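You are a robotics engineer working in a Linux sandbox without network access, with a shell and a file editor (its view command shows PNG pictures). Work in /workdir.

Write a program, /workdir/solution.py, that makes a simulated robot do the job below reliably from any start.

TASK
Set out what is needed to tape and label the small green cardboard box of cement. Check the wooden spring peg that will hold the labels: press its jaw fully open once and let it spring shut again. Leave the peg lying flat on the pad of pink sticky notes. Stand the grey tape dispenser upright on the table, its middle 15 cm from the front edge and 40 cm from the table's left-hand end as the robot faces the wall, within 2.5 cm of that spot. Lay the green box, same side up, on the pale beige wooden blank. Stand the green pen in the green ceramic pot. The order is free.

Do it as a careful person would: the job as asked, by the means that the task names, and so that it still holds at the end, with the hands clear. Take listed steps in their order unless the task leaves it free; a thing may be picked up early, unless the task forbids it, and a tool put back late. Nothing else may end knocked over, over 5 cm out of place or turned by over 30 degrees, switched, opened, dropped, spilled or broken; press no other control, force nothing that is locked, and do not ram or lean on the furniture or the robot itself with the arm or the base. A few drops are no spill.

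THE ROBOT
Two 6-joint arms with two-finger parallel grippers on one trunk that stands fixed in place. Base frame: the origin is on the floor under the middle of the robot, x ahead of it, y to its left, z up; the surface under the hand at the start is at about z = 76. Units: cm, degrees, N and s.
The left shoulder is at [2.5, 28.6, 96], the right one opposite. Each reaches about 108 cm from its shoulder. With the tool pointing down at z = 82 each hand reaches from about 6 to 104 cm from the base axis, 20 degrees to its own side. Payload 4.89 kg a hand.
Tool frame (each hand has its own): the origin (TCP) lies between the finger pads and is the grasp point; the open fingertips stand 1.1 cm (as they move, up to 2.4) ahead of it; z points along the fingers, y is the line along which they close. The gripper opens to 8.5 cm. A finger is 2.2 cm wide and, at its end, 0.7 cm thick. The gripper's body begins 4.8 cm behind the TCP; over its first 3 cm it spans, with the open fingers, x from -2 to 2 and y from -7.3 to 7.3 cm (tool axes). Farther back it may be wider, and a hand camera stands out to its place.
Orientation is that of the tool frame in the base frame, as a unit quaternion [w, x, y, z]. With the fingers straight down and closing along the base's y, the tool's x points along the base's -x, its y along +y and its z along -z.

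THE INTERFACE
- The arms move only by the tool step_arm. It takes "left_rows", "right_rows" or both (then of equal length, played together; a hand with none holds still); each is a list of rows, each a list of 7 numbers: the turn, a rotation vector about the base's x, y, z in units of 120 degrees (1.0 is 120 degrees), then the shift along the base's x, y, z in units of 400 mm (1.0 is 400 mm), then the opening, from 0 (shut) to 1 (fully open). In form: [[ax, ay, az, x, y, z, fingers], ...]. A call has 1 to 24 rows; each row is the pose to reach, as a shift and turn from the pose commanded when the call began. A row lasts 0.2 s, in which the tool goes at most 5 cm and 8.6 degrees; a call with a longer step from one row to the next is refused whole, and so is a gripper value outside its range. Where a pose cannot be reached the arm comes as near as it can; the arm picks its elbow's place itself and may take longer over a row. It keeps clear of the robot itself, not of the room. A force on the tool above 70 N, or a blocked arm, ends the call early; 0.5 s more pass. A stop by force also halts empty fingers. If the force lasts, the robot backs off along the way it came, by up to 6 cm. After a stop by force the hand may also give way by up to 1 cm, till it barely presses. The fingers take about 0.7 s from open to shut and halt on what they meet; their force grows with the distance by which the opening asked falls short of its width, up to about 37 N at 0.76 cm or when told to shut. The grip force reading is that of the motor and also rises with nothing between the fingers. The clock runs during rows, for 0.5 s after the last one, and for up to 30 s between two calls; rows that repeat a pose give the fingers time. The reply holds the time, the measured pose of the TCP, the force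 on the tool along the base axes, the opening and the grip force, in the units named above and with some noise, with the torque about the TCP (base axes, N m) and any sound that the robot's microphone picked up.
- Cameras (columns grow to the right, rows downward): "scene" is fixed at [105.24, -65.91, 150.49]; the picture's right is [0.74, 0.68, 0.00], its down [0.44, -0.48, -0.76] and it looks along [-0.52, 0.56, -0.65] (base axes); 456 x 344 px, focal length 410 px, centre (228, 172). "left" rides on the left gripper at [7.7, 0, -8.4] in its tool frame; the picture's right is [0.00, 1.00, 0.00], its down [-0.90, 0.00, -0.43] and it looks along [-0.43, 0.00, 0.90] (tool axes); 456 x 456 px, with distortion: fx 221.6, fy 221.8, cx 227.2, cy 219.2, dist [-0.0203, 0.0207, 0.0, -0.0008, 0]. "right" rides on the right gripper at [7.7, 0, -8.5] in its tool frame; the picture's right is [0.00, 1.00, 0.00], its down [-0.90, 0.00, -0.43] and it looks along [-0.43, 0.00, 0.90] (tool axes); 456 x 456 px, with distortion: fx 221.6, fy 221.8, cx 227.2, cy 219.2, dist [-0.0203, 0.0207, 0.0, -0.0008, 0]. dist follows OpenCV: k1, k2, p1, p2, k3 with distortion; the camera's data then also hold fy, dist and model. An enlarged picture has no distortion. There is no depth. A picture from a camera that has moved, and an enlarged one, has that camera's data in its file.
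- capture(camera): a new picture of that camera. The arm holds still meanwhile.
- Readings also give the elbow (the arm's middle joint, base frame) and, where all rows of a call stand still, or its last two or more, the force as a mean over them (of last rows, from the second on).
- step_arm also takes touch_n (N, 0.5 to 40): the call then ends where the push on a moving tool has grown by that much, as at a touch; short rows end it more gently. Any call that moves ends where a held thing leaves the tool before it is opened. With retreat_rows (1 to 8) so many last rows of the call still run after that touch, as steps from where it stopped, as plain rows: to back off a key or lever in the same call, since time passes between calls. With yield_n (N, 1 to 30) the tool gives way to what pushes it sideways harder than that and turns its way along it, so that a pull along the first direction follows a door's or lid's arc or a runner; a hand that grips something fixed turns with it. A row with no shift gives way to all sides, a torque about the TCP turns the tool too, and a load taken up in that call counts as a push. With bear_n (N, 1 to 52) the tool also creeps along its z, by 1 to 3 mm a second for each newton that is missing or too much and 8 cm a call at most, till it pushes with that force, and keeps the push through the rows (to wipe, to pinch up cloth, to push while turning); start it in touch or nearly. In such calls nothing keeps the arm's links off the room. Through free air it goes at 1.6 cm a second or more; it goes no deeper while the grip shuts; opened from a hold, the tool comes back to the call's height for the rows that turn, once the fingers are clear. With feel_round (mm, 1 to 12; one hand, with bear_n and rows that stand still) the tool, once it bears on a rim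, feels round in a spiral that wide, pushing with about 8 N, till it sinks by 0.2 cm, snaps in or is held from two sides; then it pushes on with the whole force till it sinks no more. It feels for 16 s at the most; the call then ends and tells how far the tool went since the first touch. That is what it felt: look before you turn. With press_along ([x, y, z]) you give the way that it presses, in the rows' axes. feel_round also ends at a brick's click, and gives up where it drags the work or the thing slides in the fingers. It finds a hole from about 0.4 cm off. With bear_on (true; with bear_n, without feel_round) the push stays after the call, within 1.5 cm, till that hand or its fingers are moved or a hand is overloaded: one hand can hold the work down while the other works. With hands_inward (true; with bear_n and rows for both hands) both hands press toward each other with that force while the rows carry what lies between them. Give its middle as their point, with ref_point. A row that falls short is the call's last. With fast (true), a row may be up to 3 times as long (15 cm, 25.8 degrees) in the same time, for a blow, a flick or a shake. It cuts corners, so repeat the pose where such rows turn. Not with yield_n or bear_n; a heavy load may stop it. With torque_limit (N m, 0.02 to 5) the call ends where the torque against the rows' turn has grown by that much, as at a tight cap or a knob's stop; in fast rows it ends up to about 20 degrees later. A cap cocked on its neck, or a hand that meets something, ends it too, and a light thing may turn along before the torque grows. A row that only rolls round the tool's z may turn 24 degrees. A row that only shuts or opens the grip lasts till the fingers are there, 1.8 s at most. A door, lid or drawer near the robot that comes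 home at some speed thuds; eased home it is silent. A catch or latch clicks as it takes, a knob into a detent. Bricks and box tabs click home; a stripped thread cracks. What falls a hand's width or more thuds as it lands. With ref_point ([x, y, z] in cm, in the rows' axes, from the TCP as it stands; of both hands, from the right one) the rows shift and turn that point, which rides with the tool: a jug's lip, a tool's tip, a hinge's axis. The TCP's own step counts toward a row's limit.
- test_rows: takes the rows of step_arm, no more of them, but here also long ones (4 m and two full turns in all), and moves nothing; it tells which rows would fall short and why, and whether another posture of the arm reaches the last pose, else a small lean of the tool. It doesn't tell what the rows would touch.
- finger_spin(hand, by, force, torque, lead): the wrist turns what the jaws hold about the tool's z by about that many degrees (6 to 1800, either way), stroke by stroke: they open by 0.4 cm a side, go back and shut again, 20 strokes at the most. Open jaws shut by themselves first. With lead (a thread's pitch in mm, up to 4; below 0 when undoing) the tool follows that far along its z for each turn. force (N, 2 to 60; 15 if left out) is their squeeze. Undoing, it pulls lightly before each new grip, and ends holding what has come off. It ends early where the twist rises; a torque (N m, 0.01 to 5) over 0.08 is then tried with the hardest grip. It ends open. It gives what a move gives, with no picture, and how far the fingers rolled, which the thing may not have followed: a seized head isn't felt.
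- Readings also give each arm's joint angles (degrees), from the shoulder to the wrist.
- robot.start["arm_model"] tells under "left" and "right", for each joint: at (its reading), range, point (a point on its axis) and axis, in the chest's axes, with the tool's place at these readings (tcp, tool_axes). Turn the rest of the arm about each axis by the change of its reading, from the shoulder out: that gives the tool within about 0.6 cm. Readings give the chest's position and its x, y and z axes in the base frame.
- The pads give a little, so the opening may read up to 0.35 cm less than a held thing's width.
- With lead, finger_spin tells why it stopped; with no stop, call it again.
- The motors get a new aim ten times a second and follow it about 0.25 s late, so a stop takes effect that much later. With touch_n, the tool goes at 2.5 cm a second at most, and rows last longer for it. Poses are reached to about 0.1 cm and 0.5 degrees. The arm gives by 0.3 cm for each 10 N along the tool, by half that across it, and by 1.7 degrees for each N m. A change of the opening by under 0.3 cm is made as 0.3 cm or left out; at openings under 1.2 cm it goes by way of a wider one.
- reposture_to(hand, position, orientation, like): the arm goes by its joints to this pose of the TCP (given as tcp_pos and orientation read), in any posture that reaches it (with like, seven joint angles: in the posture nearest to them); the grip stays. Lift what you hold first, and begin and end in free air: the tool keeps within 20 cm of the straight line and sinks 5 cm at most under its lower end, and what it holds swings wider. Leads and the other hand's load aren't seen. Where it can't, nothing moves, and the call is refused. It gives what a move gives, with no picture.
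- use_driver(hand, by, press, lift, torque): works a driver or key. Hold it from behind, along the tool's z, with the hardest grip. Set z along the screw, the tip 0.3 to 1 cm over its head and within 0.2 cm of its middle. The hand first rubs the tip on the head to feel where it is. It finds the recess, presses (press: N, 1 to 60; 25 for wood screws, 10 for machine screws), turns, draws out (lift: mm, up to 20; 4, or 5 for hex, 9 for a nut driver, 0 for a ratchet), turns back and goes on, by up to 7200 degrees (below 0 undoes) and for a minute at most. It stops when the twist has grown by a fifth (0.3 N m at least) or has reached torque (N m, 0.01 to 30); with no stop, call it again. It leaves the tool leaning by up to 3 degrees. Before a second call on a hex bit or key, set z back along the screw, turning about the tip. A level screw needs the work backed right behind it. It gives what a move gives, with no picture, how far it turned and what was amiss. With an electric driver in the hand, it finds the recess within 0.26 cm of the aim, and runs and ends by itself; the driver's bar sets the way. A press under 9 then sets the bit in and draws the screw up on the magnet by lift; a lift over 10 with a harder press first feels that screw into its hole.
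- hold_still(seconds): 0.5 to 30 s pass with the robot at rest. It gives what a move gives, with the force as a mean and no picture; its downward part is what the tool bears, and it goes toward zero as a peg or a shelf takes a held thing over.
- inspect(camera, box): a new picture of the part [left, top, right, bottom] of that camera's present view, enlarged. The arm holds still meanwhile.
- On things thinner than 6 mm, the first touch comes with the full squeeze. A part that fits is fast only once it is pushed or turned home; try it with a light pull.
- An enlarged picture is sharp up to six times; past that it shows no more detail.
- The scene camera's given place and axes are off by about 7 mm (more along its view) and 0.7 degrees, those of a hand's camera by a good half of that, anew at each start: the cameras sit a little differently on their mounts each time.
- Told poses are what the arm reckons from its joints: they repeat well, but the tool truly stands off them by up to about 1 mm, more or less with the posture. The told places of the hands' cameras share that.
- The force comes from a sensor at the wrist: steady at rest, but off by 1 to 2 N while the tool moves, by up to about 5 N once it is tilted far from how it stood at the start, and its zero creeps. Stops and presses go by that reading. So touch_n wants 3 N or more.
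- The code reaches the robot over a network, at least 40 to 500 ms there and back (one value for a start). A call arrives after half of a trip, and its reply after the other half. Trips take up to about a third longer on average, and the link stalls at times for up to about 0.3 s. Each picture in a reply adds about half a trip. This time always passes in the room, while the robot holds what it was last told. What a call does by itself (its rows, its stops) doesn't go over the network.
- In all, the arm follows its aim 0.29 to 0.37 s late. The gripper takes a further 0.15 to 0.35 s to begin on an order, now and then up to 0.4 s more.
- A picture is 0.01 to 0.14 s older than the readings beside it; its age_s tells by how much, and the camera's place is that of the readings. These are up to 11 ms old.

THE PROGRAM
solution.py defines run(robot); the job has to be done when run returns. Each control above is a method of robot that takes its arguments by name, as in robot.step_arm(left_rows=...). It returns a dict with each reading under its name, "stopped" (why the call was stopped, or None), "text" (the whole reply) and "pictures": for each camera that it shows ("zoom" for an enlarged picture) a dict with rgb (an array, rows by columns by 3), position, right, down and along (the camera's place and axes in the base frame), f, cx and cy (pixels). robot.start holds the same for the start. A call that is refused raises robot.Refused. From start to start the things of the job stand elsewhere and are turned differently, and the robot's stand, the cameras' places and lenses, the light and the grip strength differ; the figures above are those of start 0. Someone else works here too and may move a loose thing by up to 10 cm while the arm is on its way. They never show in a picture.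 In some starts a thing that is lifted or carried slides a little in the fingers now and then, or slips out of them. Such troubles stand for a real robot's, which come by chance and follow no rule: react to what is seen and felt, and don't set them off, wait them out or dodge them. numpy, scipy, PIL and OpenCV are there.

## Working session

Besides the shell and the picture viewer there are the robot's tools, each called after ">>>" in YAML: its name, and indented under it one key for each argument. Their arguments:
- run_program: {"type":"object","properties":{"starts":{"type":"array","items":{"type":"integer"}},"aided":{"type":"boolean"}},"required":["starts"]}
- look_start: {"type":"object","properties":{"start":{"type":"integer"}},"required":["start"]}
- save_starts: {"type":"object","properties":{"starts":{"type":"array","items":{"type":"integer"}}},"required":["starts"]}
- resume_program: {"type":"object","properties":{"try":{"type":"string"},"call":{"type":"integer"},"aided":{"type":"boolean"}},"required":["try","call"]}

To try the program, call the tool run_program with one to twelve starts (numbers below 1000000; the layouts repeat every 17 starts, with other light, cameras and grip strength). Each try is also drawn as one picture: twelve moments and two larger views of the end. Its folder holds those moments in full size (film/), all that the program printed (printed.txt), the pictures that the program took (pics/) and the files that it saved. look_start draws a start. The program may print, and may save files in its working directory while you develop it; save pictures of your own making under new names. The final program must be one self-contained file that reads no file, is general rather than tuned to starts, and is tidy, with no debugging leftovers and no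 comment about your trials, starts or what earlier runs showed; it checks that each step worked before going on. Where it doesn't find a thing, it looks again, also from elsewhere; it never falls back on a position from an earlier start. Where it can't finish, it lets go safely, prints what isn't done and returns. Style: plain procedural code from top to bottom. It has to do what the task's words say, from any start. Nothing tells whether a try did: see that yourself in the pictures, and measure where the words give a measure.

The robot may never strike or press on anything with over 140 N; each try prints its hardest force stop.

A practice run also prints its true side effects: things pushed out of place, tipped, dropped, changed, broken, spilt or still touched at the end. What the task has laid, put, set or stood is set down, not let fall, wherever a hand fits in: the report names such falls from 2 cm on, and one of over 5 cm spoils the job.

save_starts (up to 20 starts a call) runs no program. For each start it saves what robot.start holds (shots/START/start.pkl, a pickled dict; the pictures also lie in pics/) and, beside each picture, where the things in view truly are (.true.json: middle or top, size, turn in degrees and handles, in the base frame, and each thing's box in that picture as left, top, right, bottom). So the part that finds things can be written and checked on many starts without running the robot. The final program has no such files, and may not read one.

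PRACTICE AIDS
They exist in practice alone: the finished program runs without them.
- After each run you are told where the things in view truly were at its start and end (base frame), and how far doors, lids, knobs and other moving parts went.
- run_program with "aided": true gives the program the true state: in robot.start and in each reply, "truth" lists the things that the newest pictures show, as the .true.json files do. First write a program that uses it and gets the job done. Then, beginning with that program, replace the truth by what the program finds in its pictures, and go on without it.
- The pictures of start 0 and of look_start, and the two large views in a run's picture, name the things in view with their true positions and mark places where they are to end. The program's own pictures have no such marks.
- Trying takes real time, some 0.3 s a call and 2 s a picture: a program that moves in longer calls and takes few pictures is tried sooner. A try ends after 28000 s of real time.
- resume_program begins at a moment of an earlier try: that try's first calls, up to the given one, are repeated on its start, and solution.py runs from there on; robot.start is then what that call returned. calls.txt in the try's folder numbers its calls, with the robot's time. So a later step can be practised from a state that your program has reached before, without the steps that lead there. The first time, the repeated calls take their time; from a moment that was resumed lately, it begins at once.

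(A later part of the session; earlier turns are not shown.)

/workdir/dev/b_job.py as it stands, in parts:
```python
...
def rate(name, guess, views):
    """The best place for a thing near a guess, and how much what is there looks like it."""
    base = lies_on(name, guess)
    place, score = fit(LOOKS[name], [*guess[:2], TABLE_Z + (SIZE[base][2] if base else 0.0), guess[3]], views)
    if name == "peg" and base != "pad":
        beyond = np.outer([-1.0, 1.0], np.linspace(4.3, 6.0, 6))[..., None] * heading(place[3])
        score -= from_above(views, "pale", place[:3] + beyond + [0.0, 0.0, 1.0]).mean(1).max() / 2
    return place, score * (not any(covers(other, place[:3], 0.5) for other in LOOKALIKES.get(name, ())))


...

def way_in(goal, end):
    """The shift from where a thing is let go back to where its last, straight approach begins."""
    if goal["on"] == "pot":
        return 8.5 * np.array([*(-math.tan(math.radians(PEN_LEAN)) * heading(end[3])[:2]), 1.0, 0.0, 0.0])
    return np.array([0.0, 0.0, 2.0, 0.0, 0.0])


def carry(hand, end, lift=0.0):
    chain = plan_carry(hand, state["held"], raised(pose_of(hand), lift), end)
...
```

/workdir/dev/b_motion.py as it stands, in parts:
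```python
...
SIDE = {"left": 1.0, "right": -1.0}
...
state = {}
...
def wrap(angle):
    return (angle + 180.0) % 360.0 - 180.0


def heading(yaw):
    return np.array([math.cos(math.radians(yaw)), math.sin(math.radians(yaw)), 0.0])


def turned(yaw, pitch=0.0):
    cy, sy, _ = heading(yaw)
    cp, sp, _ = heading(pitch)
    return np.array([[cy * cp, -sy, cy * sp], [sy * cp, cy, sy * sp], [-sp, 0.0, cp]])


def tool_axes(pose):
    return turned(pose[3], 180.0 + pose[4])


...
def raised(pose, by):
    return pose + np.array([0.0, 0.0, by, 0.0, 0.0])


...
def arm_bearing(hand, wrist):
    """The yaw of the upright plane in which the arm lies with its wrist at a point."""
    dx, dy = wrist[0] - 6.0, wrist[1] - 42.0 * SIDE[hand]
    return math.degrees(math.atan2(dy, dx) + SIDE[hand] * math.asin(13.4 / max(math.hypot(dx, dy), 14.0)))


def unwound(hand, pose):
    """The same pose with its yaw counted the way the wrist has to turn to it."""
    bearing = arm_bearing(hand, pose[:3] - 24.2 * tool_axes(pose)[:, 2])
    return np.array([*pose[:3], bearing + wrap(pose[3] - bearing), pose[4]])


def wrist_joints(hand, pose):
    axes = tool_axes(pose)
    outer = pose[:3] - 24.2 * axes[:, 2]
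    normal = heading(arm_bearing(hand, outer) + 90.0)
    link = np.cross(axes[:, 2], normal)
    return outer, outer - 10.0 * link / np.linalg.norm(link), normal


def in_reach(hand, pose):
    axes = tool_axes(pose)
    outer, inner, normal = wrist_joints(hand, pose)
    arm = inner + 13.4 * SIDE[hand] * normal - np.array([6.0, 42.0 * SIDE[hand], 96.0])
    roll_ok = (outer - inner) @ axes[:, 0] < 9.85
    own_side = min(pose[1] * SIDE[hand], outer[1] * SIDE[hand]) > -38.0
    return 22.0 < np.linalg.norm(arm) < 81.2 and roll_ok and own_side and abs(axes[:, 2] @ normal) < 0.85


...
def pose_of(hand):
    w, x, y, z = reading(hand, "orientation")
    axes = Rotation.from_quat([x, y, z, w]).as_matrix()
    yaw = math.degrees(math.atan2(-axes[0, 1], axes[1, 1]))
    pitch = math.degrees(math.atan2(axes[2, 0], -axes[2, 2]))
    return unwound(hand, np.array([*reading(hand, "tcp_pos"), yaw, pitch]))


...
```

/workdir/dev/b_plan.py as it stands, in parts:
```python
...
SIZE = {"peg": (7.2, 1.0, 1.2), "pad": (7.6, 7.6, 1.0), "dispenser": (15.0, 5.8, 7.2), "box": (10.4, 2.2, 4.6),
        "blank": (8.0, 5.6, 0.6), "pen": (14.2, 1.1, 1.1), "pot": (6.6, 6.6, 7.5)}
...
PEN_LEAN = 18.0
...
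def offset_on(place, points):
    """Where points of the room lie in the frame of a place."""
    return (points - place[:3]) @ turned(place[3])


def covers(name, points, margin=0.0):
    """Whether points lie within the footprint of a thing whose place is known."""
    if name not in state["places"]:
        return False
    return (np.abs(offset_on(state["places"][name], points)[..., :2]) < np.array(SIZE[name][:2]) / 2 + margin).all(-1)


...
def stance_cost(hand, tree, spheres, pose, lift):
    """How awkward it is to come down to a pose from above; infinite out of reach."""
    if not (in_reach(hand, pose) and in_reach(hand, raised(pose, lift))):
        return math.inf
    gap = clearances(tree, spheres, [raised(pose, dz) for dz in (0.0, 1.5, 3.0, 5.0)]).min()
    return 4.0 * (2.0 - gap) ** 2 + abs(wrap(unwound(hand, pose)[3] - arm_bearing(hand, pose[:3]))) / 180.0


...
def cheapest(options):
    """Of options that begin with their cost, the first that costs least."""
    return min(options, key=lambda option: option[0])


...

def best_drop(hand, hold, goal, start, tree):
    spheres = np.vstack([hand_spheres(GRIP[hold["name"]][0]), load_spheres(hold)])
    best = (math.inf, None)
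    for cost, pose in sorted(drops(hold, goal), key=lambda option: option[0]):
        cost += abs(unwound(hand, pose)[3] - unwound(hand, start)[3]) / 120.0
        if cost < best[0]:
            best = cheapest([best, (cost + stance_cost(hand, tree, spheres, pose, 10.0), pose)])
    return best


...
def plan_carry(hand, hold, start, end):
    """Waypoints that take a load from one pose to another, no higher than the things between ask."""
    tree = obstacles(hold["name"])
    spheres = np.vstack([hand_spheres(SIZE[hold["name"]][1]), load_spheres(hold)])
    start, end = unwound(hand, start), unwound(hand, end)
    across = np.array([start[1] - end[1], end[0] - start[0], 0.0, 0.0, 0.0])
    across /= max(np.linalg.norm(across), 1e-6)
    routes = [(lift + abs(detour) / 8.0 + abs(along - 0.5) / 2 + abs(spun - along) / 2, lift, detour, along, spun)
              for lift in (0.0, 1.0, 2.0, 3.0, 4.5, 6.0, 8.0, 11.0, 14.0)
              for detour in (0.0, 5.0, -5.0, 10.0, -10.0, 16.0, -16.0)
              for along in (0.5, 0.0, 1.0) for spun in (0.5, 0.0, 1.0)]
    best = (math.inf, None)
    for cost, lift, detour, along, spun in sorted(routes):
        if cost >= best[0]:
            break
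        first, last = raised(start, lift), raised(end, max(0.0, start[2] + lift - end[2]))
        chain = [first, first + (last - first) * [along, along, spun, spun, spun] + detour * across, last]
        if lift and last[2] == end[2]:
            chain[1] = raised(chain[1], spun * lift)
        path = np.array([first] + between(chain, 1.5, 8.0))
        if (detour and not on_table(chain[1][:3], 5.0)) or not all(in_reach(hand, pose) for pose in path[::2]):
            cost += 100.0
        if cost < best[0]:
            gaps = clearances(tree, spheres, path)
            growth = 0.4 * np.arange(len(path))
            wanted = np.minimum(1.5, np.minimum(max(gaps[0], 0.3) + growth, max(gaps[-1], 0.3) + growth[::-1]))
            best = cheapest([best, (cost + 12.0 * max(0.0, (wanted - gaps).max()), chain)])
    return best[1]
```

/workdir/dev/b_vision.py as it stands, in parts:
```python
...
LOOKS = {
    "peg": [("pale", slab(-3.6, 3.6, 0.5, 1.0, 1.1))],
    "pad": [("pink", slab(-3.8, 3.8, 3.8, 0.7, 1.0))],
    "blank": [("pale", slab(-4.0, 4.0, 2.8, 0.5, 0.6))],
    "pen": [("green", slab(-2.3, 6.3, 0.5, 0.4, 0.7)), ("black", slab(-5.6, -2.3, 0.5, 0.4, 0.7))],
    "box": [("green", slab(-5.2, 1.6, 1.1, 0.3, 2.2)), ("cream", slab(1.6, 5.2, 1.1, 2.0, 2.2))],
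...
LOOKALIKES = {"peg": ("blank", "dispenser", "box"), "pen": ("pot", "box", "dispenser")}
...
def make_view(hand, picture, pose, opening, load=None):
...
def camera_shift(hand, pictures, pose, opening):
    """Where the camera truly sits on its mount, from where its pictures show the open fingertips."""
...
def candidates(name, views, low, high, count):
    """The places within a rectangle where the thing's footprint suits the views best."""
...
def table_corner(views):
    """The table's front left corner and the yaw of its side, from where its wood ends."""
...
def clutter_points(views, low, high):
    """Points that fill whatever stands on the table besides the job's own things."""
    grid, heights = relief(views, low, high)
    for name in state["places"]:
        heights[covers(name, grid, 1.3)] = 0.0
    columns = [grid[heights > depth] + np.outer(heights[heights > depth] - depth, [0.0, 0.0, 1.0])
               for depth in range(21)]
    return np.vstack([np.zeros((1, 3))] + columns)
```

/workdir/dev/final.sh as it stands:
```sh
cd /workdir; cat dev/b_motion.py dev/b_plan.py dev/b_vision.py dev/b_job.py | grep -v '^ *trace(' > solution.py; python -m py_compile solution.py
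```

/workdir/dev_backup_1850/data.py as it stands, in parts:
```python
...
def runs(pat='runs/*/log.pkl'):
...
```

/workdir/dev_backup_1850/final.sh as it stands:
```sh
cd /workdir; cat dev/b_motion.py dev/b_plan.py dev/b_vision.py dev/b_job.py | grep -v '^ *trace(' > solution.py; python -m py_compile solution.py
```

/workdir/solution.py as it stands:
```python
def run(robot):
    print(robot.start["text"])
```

```bash
cd /workdir && sh dev/final.sh && python - <<'EOF'
import sys, numpy as np, glob, pickle
sys.path.insert(0,'/workdir')
import solution as s
def stretch(hand,pose):
    outer, inner, normal = s.wrist_joints(hand, pose)
    return np.linalg.norm(inner + 13.4 * s.SIDE[hand] * normal - np.array([6.0, 42.0 * s.SIDE[hand], 96.0]))
for p,q,el in (([71.44, 7.75, 96.12],[0.325, 0.54, 0.741, -0.232],2.2),([71.37, 8.02, 96.14],[0.322, 0.533, 0.748, -0.23],5.9),([57.41, 8.25, 97.09],[-0.153, 0.692, 0.688, 0.158],90.3)):
    s.state['readings']={'right_tcp_pos':p,'right_orientation':q}
    pose=s.pose_of('right'); print(pose.round(1), stretch('right',pose).round(2), np.sqrt(42.5**2+39.2**2+2*42.5*39.2*np.cos(np.radians(el))).round(2), s.in_reach('right',pose))
R=[]
for f in sorted(glob.glob('runs/01[12]*/log.pkl')):
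    L=pickle.load(open(f,'rb'))
    for e in L:
        if e['tag']!='survey': R.append((round(stretch(e['hand'],e['pose']),1),f[5:16],e['tag'],e['name'],e['hand']))
R.sort(reverse=True)
for r in R[:25]: print(r)
print(len(R))
EOF
ls dev/*.py; sed -n 1,60p dev/t7.py
```

```text
[ 71.4   7.8  96.1 -72.  -47.1] 81.84 81.68 False
[ 71.4   8.   96.1 -71.  -46.6] 81.6 81.59 False
[ 57.4   8.2  97.1 -90.4  25.4] 57.73 57.67 True
(np.float64(80.8), '012_start82', 'held', 'blank', 'right')
(np.float64(80.7), '012_start82', 'check', 'box', 'right')
(np.float64(80.5), '012_start72', 'hover', 'box', 'right')
(np.float64(80.4), '011_start58', 'check', 'peg', 'left')
(np.float64(80.1), '012_start74', 'held', 'pot', 'right')
(np.float64(80.1), '012_start72', 'low', 'box', 'right')
(np.float64(79.6), '011_start54', 'hover', 'box', 'left')
(np.float64(79.2), '012_start84', 'check', 'box', 'right')
(np.float64(79.0), '011_start60', 'low', 'box', 'right')
(np.float64(79.0), '011_start54', 'low', 'box', 'left')
(np.float64(78.9), '012_start84', 'held', 'pot', 'right')
(np.float64(78.9), '012_start82', 'hover', 'box', 'right')
(np.float64(78.8), '012_start81', 'hover', 'box', 'left')
(np.float64(78.7), '011_start60', 'check', 'pot', 'right')
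(np.float64(78.6), '012_start98', 'hover', 'box', 'left')
(np.float64(78.6), '011_start60', 'held', 'pot', 'right')
(np.float64(78.5), '012_start76', 'check', 'dispenser', 'right')
(np.float64(78.5), '011_start60', 'hover', 'box', 'right')
(np.float64(78.3), '012_start82', 'held', 'pot', 'right')
(np.float64(78.2), '012_start82', 'low', 'box', 'right')
(np.float64(78.2), '011_start60', 'held', 'blank', 'right')
(np.float64(78.0), '012_start82', 'check', 'dispenser', 'right')
(np.float64(78.0), '012_start74', 'check', 'dispenser', 'right')
(np.float64(77.4), '012_start98', 'check', 'peg', 'left')
(np.float64(77.4), '012_start82', 'check', 'pot', 'right')
385
dev/a_job.py
dev/a_motion.py
dev/a_plan.py
dev/a_truth.py
dev/b_job.py
dev/b_log.py
dev/b_motion.py
dev/b_plan.py
dev/b_vision.py
dev/cal0.py
dev/cs.py
dev/data.py
dev/e1.py
dev/e2.py
dev/e3.py
dev/fake.py
dev/final_v2.py
dev/fing.py
dev/judge.py
dev/lm.py
dev/mont.py
dev/mot.py
dev/rd.py
dev/rel.py
dev/t1.py
dev/t10.py
dev/t11.py
dev/t12.py
dev/t13.py
dev/t14.py
dev/t15.py
dev/t16.py
dev/t17.py
dev/t2.py
dev/t3.py
dev/t4.py
dev/t5.py
dev/t6.py
dev/t7.py
dev/t8.py
dev/t9.py
dev/tbl.py
dev/vt.py
exec(open('/workdir/dev/vt.py').read())
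import itertools
def pen_in_pot(view):
    pot, best = state["places"]["pot"], 0.0
    colours = view["tones"] * np.float32([1.5, 1.5, 1.0])
    ink = np.maximum(view["maps"]["green"], view["maps"]["black"])
    for yaw, lean, aside in itertools.product(range(0, 360, 4), (30.0, 36.0), (-0.5, 0.0, 0.5)):
        along, side, _ = turned(yaw, lean - 90.0).T
        line = pot[:3] + 1.4 * heading(yaw) + aside * side + [0.0, 0.0, 6.9] + np.outer(np.linspace(-1.5, 5.5, 16), along)
        across = np.cross(along, line - view["position"])
        across /= np.linalg.norm(across, axis=1, keepdims=True)
        pixels = project(view, np.array([line, line + 1.1 * across, line - 1.1 * across]))
        middle, *sides = sample(colours, pixels)
        contrast = np.linalg.norm(sides - middle, axis=-1).min(0) * sample(view["clear"], pixels).min(0) * sample(ink, pixels)[0]
        best = max(best, np.percentile(contrast, Q))
    return best
items=[]; D=[]
for name,L in runs('runs/0*/log.pkl'):
    calibrated(L); o=[]; b=[]
    for e in L:
        if (e['tag'],e['name']) in(('check','pot'),('placed','pen')) and 'pot' in e['T']:
            v=V(e); D.append((1,name,v,fit('pot',e['T']['pot'][:4],[v])[0]))
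        if e['tag'] in('hover','check','survey') and e['name']!='pot' and 'pot' in e['T'] and np.linalg.norm(e['pic']['position']-e['T']['pot'][:3])<46 and 'pot' in e['T'] and e['T'].get('pen',[0]*5)[4]<5 and 'pen' in e['T']:
            v=V(e); c,s,w=outline_match('pot',e['T']['pot'][:4],v,.4)
            if s>0.8*w: D.append((0,name,v,e['T']['pot'][:4]))
        if D: D[-1][2]['maps']={k:D[-1][2]['maps'][k] for k in('green','black')}
for Q in (20,35,50):
    R={0:[],1:[]}
    for k,name,v,p in D:
        state['places']={'pot':p}; R[k].append(pen_in_pot(v))
    print(Q,'true',np.sort(R[1]),'\n empty',len(R[0]),np.sort(R[0])[::-1][:15])
```

```bash
cd /workdir && python - <<'EOF'
def sub(path, old, new, n=1):
    s = open(path).read()
    assert s.count(old) == n, (path, old, s.count(old))
    open(path, 'w').write(s.replace(old, new))
M, P, V, J = 'dev/b_motion.py', 'dev/b_plan.py', 'dev/b_vision.py', 'dev/b_job.py'
sub(M, '''def in_reach(hand, pose):
    axes = tool_axes(pose)
    outer, inner, normal = wrist_joints(hand, pose)
    arm = inner + 13.4 * SIDE[hand] * normal - np.array([6.0, 42.0 * SIDE[hand], 96.0])
''', '''def stretch(hand, pose):
    """The distance that upper arm and forearm have to span."""
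    _, inner, normal = wrist_joints(hand, pose)
    return np.linalg.norm(inner + 13.4 * SIDE[hand] * normal - np.array([6.0, 42.0 * SIDE[hand], 96.0]))


def in_reach(hand, pose):
    axes = tool_axes(pose)
    outer, inner, normal = wrist_joints(hand, pose)
''')
sub(M, '''    return 22.0 < np.linalg.norm(arm) < 81.2 and roll_ok''', '''    return 22.0 < stretch(hand, pose) < 81.2 and roll_ok''')
sub(P, '''    return 4.0 * (2.0 - gap) ** 2 + abs(wrap(unwound(hand, pose)[3] - arm_bearing(hand, pose[:3]))) / 180.0
''', '''    twist = abs(wrap(unwound(hand, pose)[3] - arm_bearing(hand, pose[:3])))
    return 4.0 * (2.0 - gap) ** 2 + twist / 180.0 + max(0.0, stretch(hand, raised(pose, lift)) - 78.0) / 3.0
''')
way = '''def way_in(goal, end):
    """The shift from where a thing is let go back to where its last, straight approach begins."""
    if goal["on"] == "pot":
        return 8.5 * np.array([*(-math.tan(math.radians(PEN_LEAN)) * heading(end[3])[:2]), 1.0, 0.0, 0.0])
    return np.array([0.0, 0.0, 2.0, 0.0, 0.0])


'''
sub(J, way, '')
sub(P, 'def best_drop(', way + 'def best_drop(')
sub(P, '''        if cost < best[0]:
            best = cheapest([best, (cost + stance_cost(''', '''        if cost < best[0] and in_reach(hand, pose + 1.3 * way_in(goal, pose)):
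            best = cheapest([best, (cost + stance_cost(''')
sub(P, '''for pose in path[::2]):''', '''for pose in path):''')
EOF
sh dev/final.sh; awk 'length > 120' solution.py
cd runs/015_start109/pics && python -c "
from PIL import Image
import json
n=['129_left','131_left','142_right','148_right','150_right','158_right','163_right','165_right']
im=Image.new('RGB',(456*4,456*2))
for i,k in enumerate(n):
    im.paste(Image.open(k+'.png'),(456*(i%4),456*(i//4)))
    print(k,json.load(open(k+'.json')).get('position'))
im.save('/tmp/m109.png')
"; ls | grep png | sed -n 22,60p | tr '\n' ' '; grep -c capture ../calls.txt
```

```text
129_left [49.58, 4.27, 94.96]
131_left [49.68, 4.13, 91.39]
142_right [59.59, 3.02, 94.96]
148_right [67.06, -1.39, 94.88]
150_right [66.49, -0.59, 91.24]
158_right [66.47, -0.58, 94.94]
163_right [61.75, 0.44, 94.97]
165_right [62.09, 0.04, 91.21]
035_right.png 048_right.png 052_right.png 067_right.png 070_right.png 075_right.png 083_right.png 088_right.png 091_right.png 101_right.png 107_left.png 110_left.png 116_left.png 124_left.png 129_left.png 131_left.png 142_right.png 148_right.png 150_right.png 158_right.png 163_right.png 165_right.png 170_right.png 179_right.png 182_right.png 187_right.png 191_right.png 45
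```

View /tmp/m109.png

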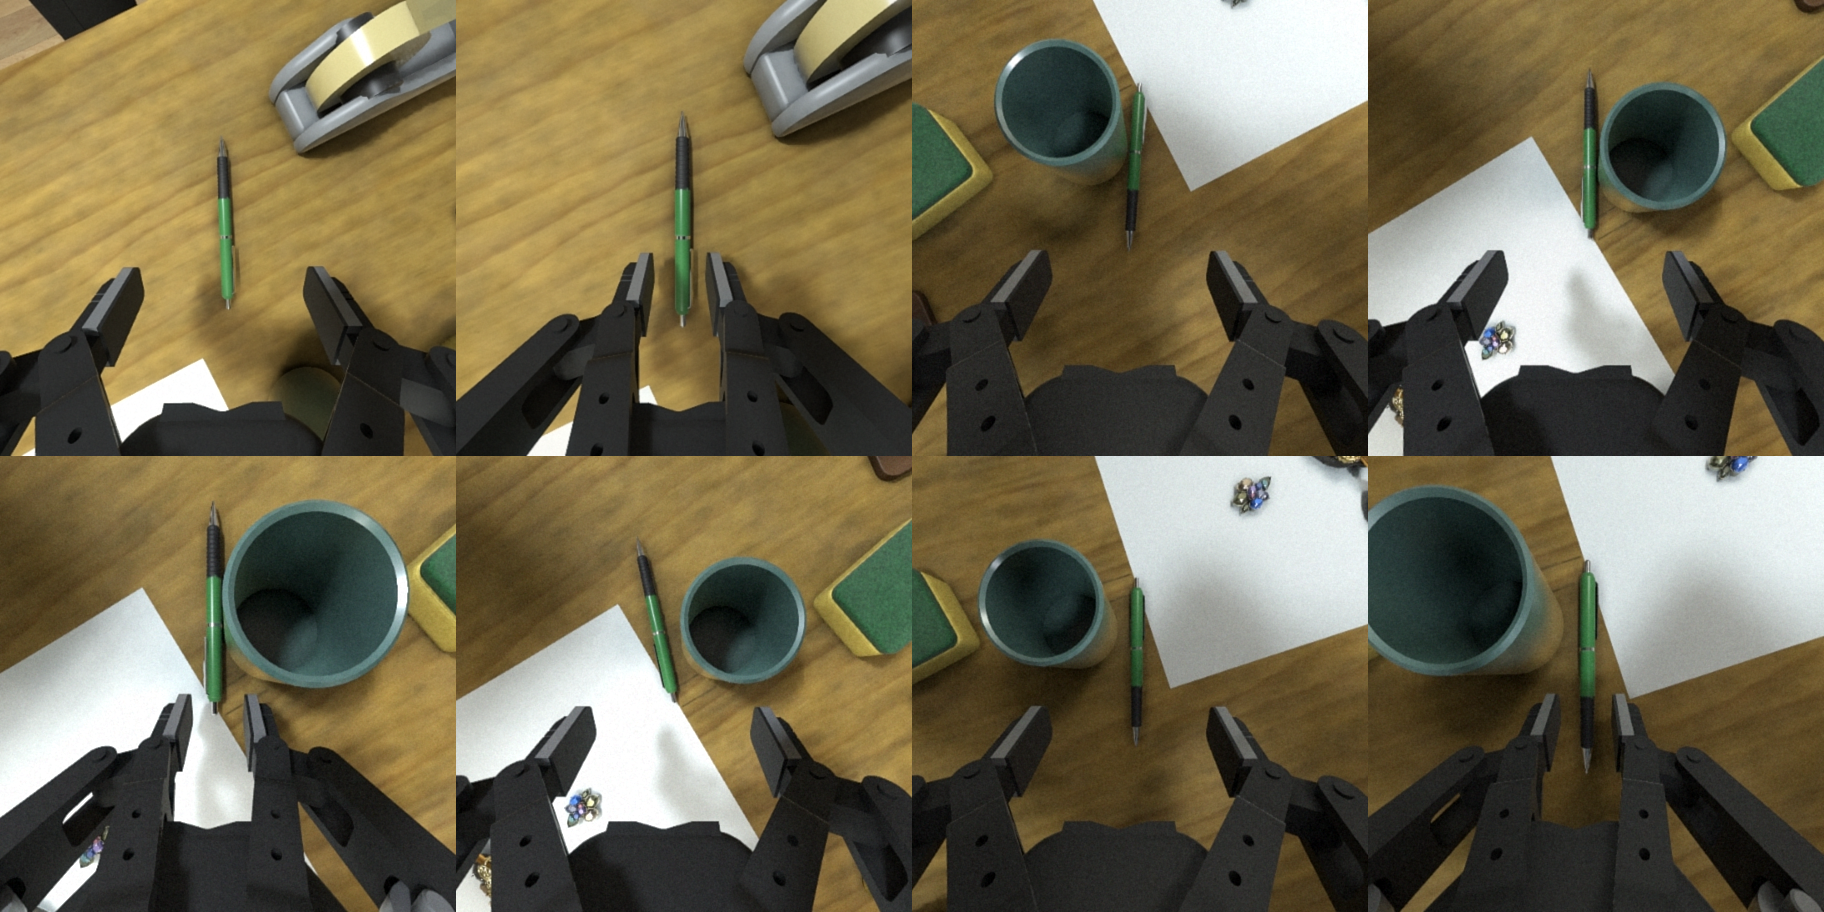

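```bash
cd /workdir && cat > dev/rp.py <<'EOF'
import sys, json, numpy as np, importlib
sys.path.insert(0,'/workdir')
import solution as s
from PIL import Image
np.set_printoptions(precision=2,suppress=True,linewidth=200)
def load(run,k,opening=8.5):
    j=json.load(open(f'/workdir/runs/{run}/pics/{k}.json'))
    pic={a:(np.array(v) if isinstance(v,list) else v) for a,v in j.items()}
    pic['rgb']=np.array(Image.open(f'/workdir/runs/{run}/pics/{k}.png').convert('RGB'))
    hand=k.split('_')[1]
    C=np.array([pic['right'],pic['down'],pic['along']]); Ct=np.array([[0,1,0],[-0.9,0,-0.43],[-0.43,0,0.9]])
    Ct=Ct/np.linalg.norm(Ct,axis=1,keepdims=True)
    axes=C.T@Ct
    pos=pic['position']-axes@[7.7,0,-8.45]
    pose=np.array([*pos,np.degrees(np.arctan2(-axes[0,1],axes[1,1])),np.degrees(np.arctan2(axes[2,0],-axes[2,2]))])
    s.state.setdefault('camera shift',{'left':np.zeros(3),'right':np.zeros(3)})
    return s.make_view(hand,pic,pose,opening)
EOF
cat > /tmp/a.py <<'EOF'
exec(open('/workdir/dev/rp.py').read())
for k in('142_right','148_right','158_right'):
    v=load('015_start109',k)
    for places in ({}, {'pot':np.array([66.4,3.6,76,0.])}):
        s.state['places']=dict(places)
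        print(k,list(places),[(p.round(1).tolist(),round(float(c),2)) for p,c in (s.rate('pen',g,[v]) for g in s.candidates('pen',[v],np.array([50,-10.]),np.array([74,14.]),4))])
EOF
python /tmp/a.py; cat dev/t1.py
```

```text
142_right [] [([63.7, 1.4, 76.0, 328.4], 0.88), ([57.0, 5.4, 76.0, 148.4], 0.29), ([69.9, 13.7, 76.0, 100.9], 0.25), ([62.3, 14.2, 76.0, 316.6], 0.08)]
142_right ['pot'] [([63.7, 1.4, 76.0, 328.4], 0.0), ([57.0, 5.4, 76.0, 148.4], 0.29), ([69.9, 13.7, 76.0, 100.9], 0.25), ([62.3, 14.2, 76.0, 316.6], 0.08)]
148_right [] [([62.4, 0.9, 76.0, 328.8], 0.81), ([62.0, 4.3, 76.0, 167.0], 0.2), ([69.5, 3.4, 76.0, 10.7], 0.24), ([55.7, 5.0, 76.0, 149.0], 0.27)]
148_right ['pot'] [([62.4, 0.9, 76.0, 328.8], 0.81), ([62.0, 4.3, 76.0, 167.0], 0.2), ([69.5, 3.4, 76.0, 10.7], 0.0), ([55.7, 5.0, 76.0, 149.0], 0.27)]
158_right [] [([61.5, -0.2, 76.0, 341.1], 0.89), ([62.1, 4.4, 76.0, 160.4], 0.12), ([63.5, 6.1, 76.0, 134.7], 0.22), ([69.8, 3.0, 76.0, 11.4], 0.22)]
158_right ['pot'] [([61.5, -0.2, 76.0, 341.1], 0.89), ([62.1, 4.4, 76.0, 160.4], 0.12), ([63.5, 6.1, 76.0, 134.7], 0.0), ([69.8, 3.0, 76.0, 11.4], 0.0)]
exec(open('/workdir/dev/vt.py').read())
exec(open('/workdir/dev/b_job.py').read())
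R={}; out=[]
def crop(v,k,p,r=50):
    im=draw(v,k,p); u=project(v,p[:3]); im=cv2.copyMakeBorder(im,r,r,r,r,0); u=np.clip(u,0,455).astype(int); return im[u[1]:u[1]+2*r,u[0]:u[0]+2*r]
for name,L in runs(sys.argv[1]):
    calibrated(L); S=list(__import__('itertools').takewhile(lambda e:e['tag']=='survey',L))[:18]; vs=[V(e) for e in S]
    T={}
    for e in S: T.update(e['T'])
    c=table_corner(vs); low,high=np.array([c[0]+1,-70]),c[:2]+[66,-1]; state['places']={}; line=''
    for k in ("pad", "blank", "pot", "dispenser", "box", "peg", "pen"):
        F=sorted([rate(k,g,vs) for g in candidates(k,vs,low,high,4)],key=lambda f:-f[1])
        good=max([f for f in F if np.linalg.norm(f[0][:2]-T[k][:2])<2]+[(None,0)],key=lambda f:f[1])
        bad=max([f for f in F if np.linalg.norm(f[0][:2]-T[k][:2])>3]+[(None,0)],key=lambda f:f[1])
        state['places'][k]=F[0][0]; line+=f' {k} {good[1]:.2f}/{bad[1]:.2f}'
        for f,lab in((good,'T'),(bad,'F')):
            if f[0] is not None and (lab=='T' and f[1]<LIKENESS[k]+0.1 or lab=='F' and f[1]>max(LIKENESS[k],good[1]-0.15)):
                out.append((f'{name[4:]} {k} {lab} {f[1]:.2f}',crop(max(vs,key=lambda v:outline_match(k,f[0],v,.4)[0]),k,f[0])))
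    print(name,line)
if out: sheet(out[:24],'out/a.png',8,190)
```

```bash
cd /workdir && cat >> dev/rp.py <<'EOF'
def calibrate(run):
    import glob,os
    s.state['camera shift']={}
    for hand in s.HANDS:
        ks=[os.path.basename(f)[:-4] for f in sorted(glob.glob(f'/workdir/runs/{run}/pics/*_{hand}.png'))][1:10]
        P=[raw(run,k) for k in ks]
        s.state['camera shift'][hand]=s.camera_shift(hand,[p for p,_ in P],P[-1][1],8.52)
def raw(run,k):
    mv=s.make_view; s.make_view=lambda h,pic,pose,o:(pic,pose)
    try: return load(run,k)
    finally: s.make_view=mv
EOF
cat > /tmp/a.py <<'EOF'
exec(open('/workdir/dev/rp.py').read())
calibrate('015_start109'); print(s.state['camera shift'])
for k in('142_right','148_right'):
    v=load('015_start109',k)
    for places in ({}, {'pot':np.array([66.4,3.6,76,0.])}):
        s.state['places']=dict(places)
        print(k,list(places),[(p.round(1).tolist(),round(float(c),2)) for p,c in (s.rate('pen',g,[v]) for g in [np.array([66.5,-0.6,76,149.])]+s.candidates('pen',[v],np.array([50,-10.]),np.array([74,14.]),2))])
EOF
python /tmp/a.py
```

```text
{'left': array([ 0.2 , -0.43,  0.4 ]), 'right': array([0.56, 0.32, 0.02])}
142_right [] [([66.4, -1.0, 76.0, 148.9], 0.59), ([63.1, 1.0, 76.0, 328.5], 0.88), ([56.5, 5.1, 76.0, 148.4], 0.29)]
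142_right ['pot'] [([66.4, -1.0, 76.0, 148.9], 0.59), ([63.1, 1.0, 76.0, 328.5], 0.0), ([56.5, 5.1, 76.0, 148.4], 0.29)]
148_right [] [([66.4, -0.8, 76.0, 148.4], 0.59), ([63.0, 1.2, 76.0, 329.2], 0.81), ([62.6, 4.6, 76.0, 167.4], 0.2)]
148_right ['pot'] [([66.4, -0.8, 76.0, 148.4], 0.59), ([63.0, 1.2, 76.0, 329.2], 0.0), ([62.6, 4.6, 76.0, 167.4], 0.0)]
```

```bash
cd /workdir && cp solution.py /tmp/old_solution.py && python - <<'EOF'
def sub(path, old, new, n=1):
    s = open(path).read()
    assert s.count(old) == n, (path, old, s.count(old))
    open(path, 'w').write(s.replace(old, new))
M, P, V, J = 'dev/b_motion.py', 'dev/b_plan.py', 'dev/b_vision.py', 'dev/b_job.py'
sub(P, '''    return (np.abs(offset_on(state["places"][name], points)[..., :2]) < np.array(SIZE[name][:2]) / 2 + margin).all(-1)
''', '''    offset = np.abs(offset_on(state["places"][name], points)[..., :2])
    if name == "pot":
        offset = np.linalg.norm(offset, axis=-1, keepdims=True)
    return (offset < np.array(SIZE[name][:2]) / 2 + margin).all(-1)
''')
sub(V, '''covers(name, grid, 1.3)''', '''covers(name, grid, 1.8 if name == "pot" else 1.3)''')
sub(J, '''    return place, score * (not any(covers(other, place[:3], 0.5) for other in LOOKALIKES.get(name, ())))
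''', '''    middle = place[:3] + turned(place[3]) @ LOOKS[name][0][1].mean(0)
    return place, score * (not any(covers(other, middle, 0.25) for other in LOOKALIKES.get(name, ())))
''')
EOF
sh dev/final.sh; python /tmp/a.py
cat > dev/t18.py <<'EOF'
import sys, importlib.util, multiprocessing as mp, itertools
sys.path.insert(0,'/workdir/dev')
from data import *
def mod(p):
    sp=importlib.util.spec_from_file_location('m'+str(abs(hash(p))),p); m=importlib.util.module_from_spec(sp); sp.loader.exec_module(m); return m
new,old=mod('/workdir/solution.py'),mod('/tmp/old_solution.py')
def work(item):
    name,L=item
    S=list(itertools.takewhile(lambda e:e['tag']=='survey',L))[:18]
    if len(S)<18: return ''
    new.state['camera shift']={}
    for h in new.HANDS:
        E=[e for e in S if e['hand']==h]; new.state['camera shift'][h]=new.camera_shift(h,[e['pic'] for e in E],E[-1]['pose'],E[-1]['opening'])
    vs=[new.make_view(e['hand'],e['pic'],e['pose'],e['opening']) for e in S]
    T={}
    for e in S: T.update(e['T'])
    c=new.table_corner(vs); low,high=np.array([c[0]+1,-70]),c[:2]+[66,-1]; new.state['places']={}; line=name[4:]
    for k in ("pad", "blank", "pot", "dispenser", "box", "peg", "pen"):
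        F=sorted([new.rate(k,g,vs) for g in new.candidates(k,vs,low,high,4)],key=lambda f:-f[1])
        good=max([f for f in F if np.linalg.norm(f[0][:2]-T[k][:2])<2]+[(None,0)],key=lambda f:f[1])
        bad=max([f for f in F if np.linalg.norm(f[0][:2]-T[k][:2])>3]+[(None,0)],key=lambda f:f[1])
        new.state['places'][k]=F[0][0]
        if k in('peg','pen'): line+=f' {k} {good[1]:.2f}/{bad[1]:.2f}'
    old.state['places']=new.state['places']
    for m in(old,new):
        C=m.clutter_points(vs,low,high+[8,0]); r=np.linalg.norm(C[:,:2]-new.state['places']['pot'][:2],axis=1)
        near=C[r<6.5]; line+=f' | {len(near)} {near[:,2].max()-76 if len(near) else 0:.1f}'
    return line
with mp.Pool(2) as P: print('\n'.join(P.map(work,list(runs('runs/01[12]*/log.pkl')))))
EOF
python dev/t18.py
```

```text
{'left': array([ 0.2 , -0.43,  0.4 ]), 'right': array([0.56, 0.32, 0.02])}
142_right [] [([66.4, -1.0, 76.0, 148.9], 0.59), ([63.1, 1.0, 76.0, 328.5], 0.88), ([56.5, 5.1, 76.0, 148.4], 0.29)]
142_right ['pot'] [([66.4, -1.0, 76.0, 148.9], 0.59), ([63.1, 1.0, 76.0, 328.5], 0.88), ([56.5, 5.1, 76.0, 148.4], 0.29)]
148_right [] [([66.4, -0.8, 76.0, 148.4], 0.59), ([63.0, 1.2, 76.0, 329.2], 0.81), ([62.6, 4.6, 76.0, 167.4], 0.2)]
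148_right ['pot'] [([66.4, -0.8, 76.0, 148.4], 0.59), ([63.0, 1.2, 76.0, 329.2], 0.81), ([62.6, 4.6, 76.0, 167.4], 0.2)]
start52 peg 0.73/0.21 pen 0.59/0.22 | 0 0.0 | 0 0.0
start54 peg 0.81/0.34 pen 0.71/0.22 | 0 0.0 | 0 0.0
start56 peg 0.82/0.30 pen 0.64/0.22 | 0 0.0 | 0 0.0
start58 peg 0.67/0.19 pen 0.59/0.22 | 0 0.0 | 0 0.0
start60 peg 0.75/0.00 pen 0.67/0.11 | 0 0.0 | 0 0.0
start62 peg 0.59/0.06 pen 0.71/0.21 | 0 0.0 | 0 0.0
start63 peg 0.66/0.22 pen 0.41/0.17 | 0 0.0 | 0 0.0
start66 peg 0.77/0.21 pen 0.67/0.20 | 0 0.0 | 0 0.0
start70 peg 0.94/0.14 pen 0.75/0.27 | 0 0.0 | 0 0.0
start72 peg 0.83/0.19 pen 0.58/0.20 | 0 0.0 | 0 0.0
start74 peg 0.75/0.16 pen 0.68/0.18 | 0 0.0 | 0 0.0
start76 peg 0.72/0.26 pen 0.62/0.17 | 0 0.0 | 0 0.0
start78 peg 0.84/0.17 pen 0.76/0.22 | 0 0.0 | 0 0.0
start81 peg 0.86/0.26 pen 0.65/0.17 | 0 0.0 | 0 0.0
start82 peg 0.76/0.00 pen 0.66/0.17 | 0 0.0 | 0 0.0
start84 peg 0.81/0.16 pen 0.72/0.23 | 0 0.0 | 0 0.0
start87 peg 0.75/0.07 pen 0.68/0.25 | 0 0.0 | 0 0.0
start98 peg 0.87/0.11 pen 0.65/0.15 | 0 0.0 | 0 0.0
```

```bash
cd /workdir && sed -i 's/covers(name, grid, 1.8 if name == "pot" else 1.3)/covers(name, grid, 1.3)/' dev/b_vision.py && sh dev/final.sh && python dev/t18.py | awk '{print $1,$7,$8,$10,$11}' | tr '\n' ';'; cd runs/015_start114/pics && python -c "
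from PIL import Image
import glob
n=sorted(glob.glob('*.png'))[-4:]
print(n)
im=Image.new('RGB',(456*4,456))
for i,k in enumerate(n): im.paste(Image.open(k),(456*i,0))
im.save('/tmp/m114.png')
"
```

```text
start52 0 0.0 0 0.0;start54 0 0.0 0 0.0;start56 0 0.0 0 0.0;start58 0 0.0 0 0.0;start60 0 0.0 0 0.0;start62 0 0.0 0 0.0;start63 0 0.0 0 0.0;start66 0 0.0 0 0.0;start70 0 0.0 0 0.0;start72 0 0.0 0 0.0;start74 0 0.0 0 0.0;start76 0 0.0 0 0.0;start78 0 0.0 0 0.0;start81 0 0.0 0 0.0;start82 0 0.0 0 0.0;start84 0 0.0 0 0.0;start87 0 0.0 0 0.0;start98 0 0.0 0 0.0;['130_right.png', '133_right.png', '137_right.png', '141_right.png']
```

View /tmp/m114.png

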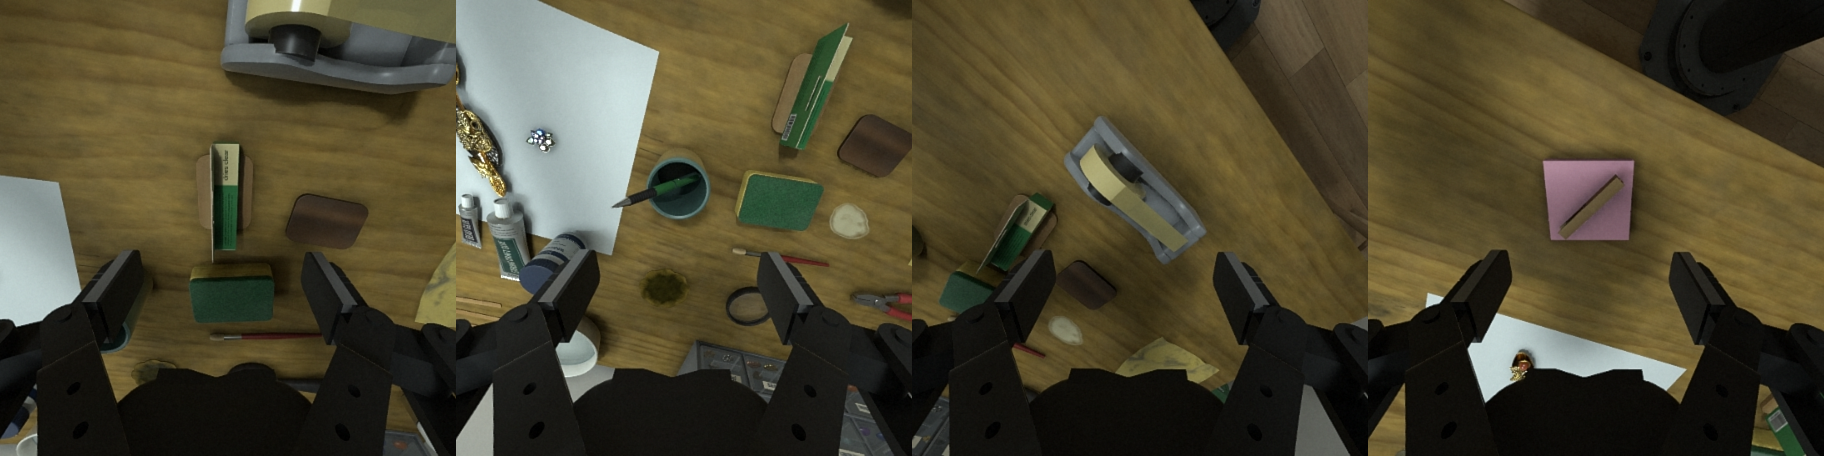

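```bash
cd /workdir && sh dev/final.sh && cp solution.py dev/final_v3.py && md5sum solution.py && grep -c "trace\|truth\|open(" solution.py
```

```text
689ba93a09a4b02ed0e59c761ca88a5d  solution.py
0
```

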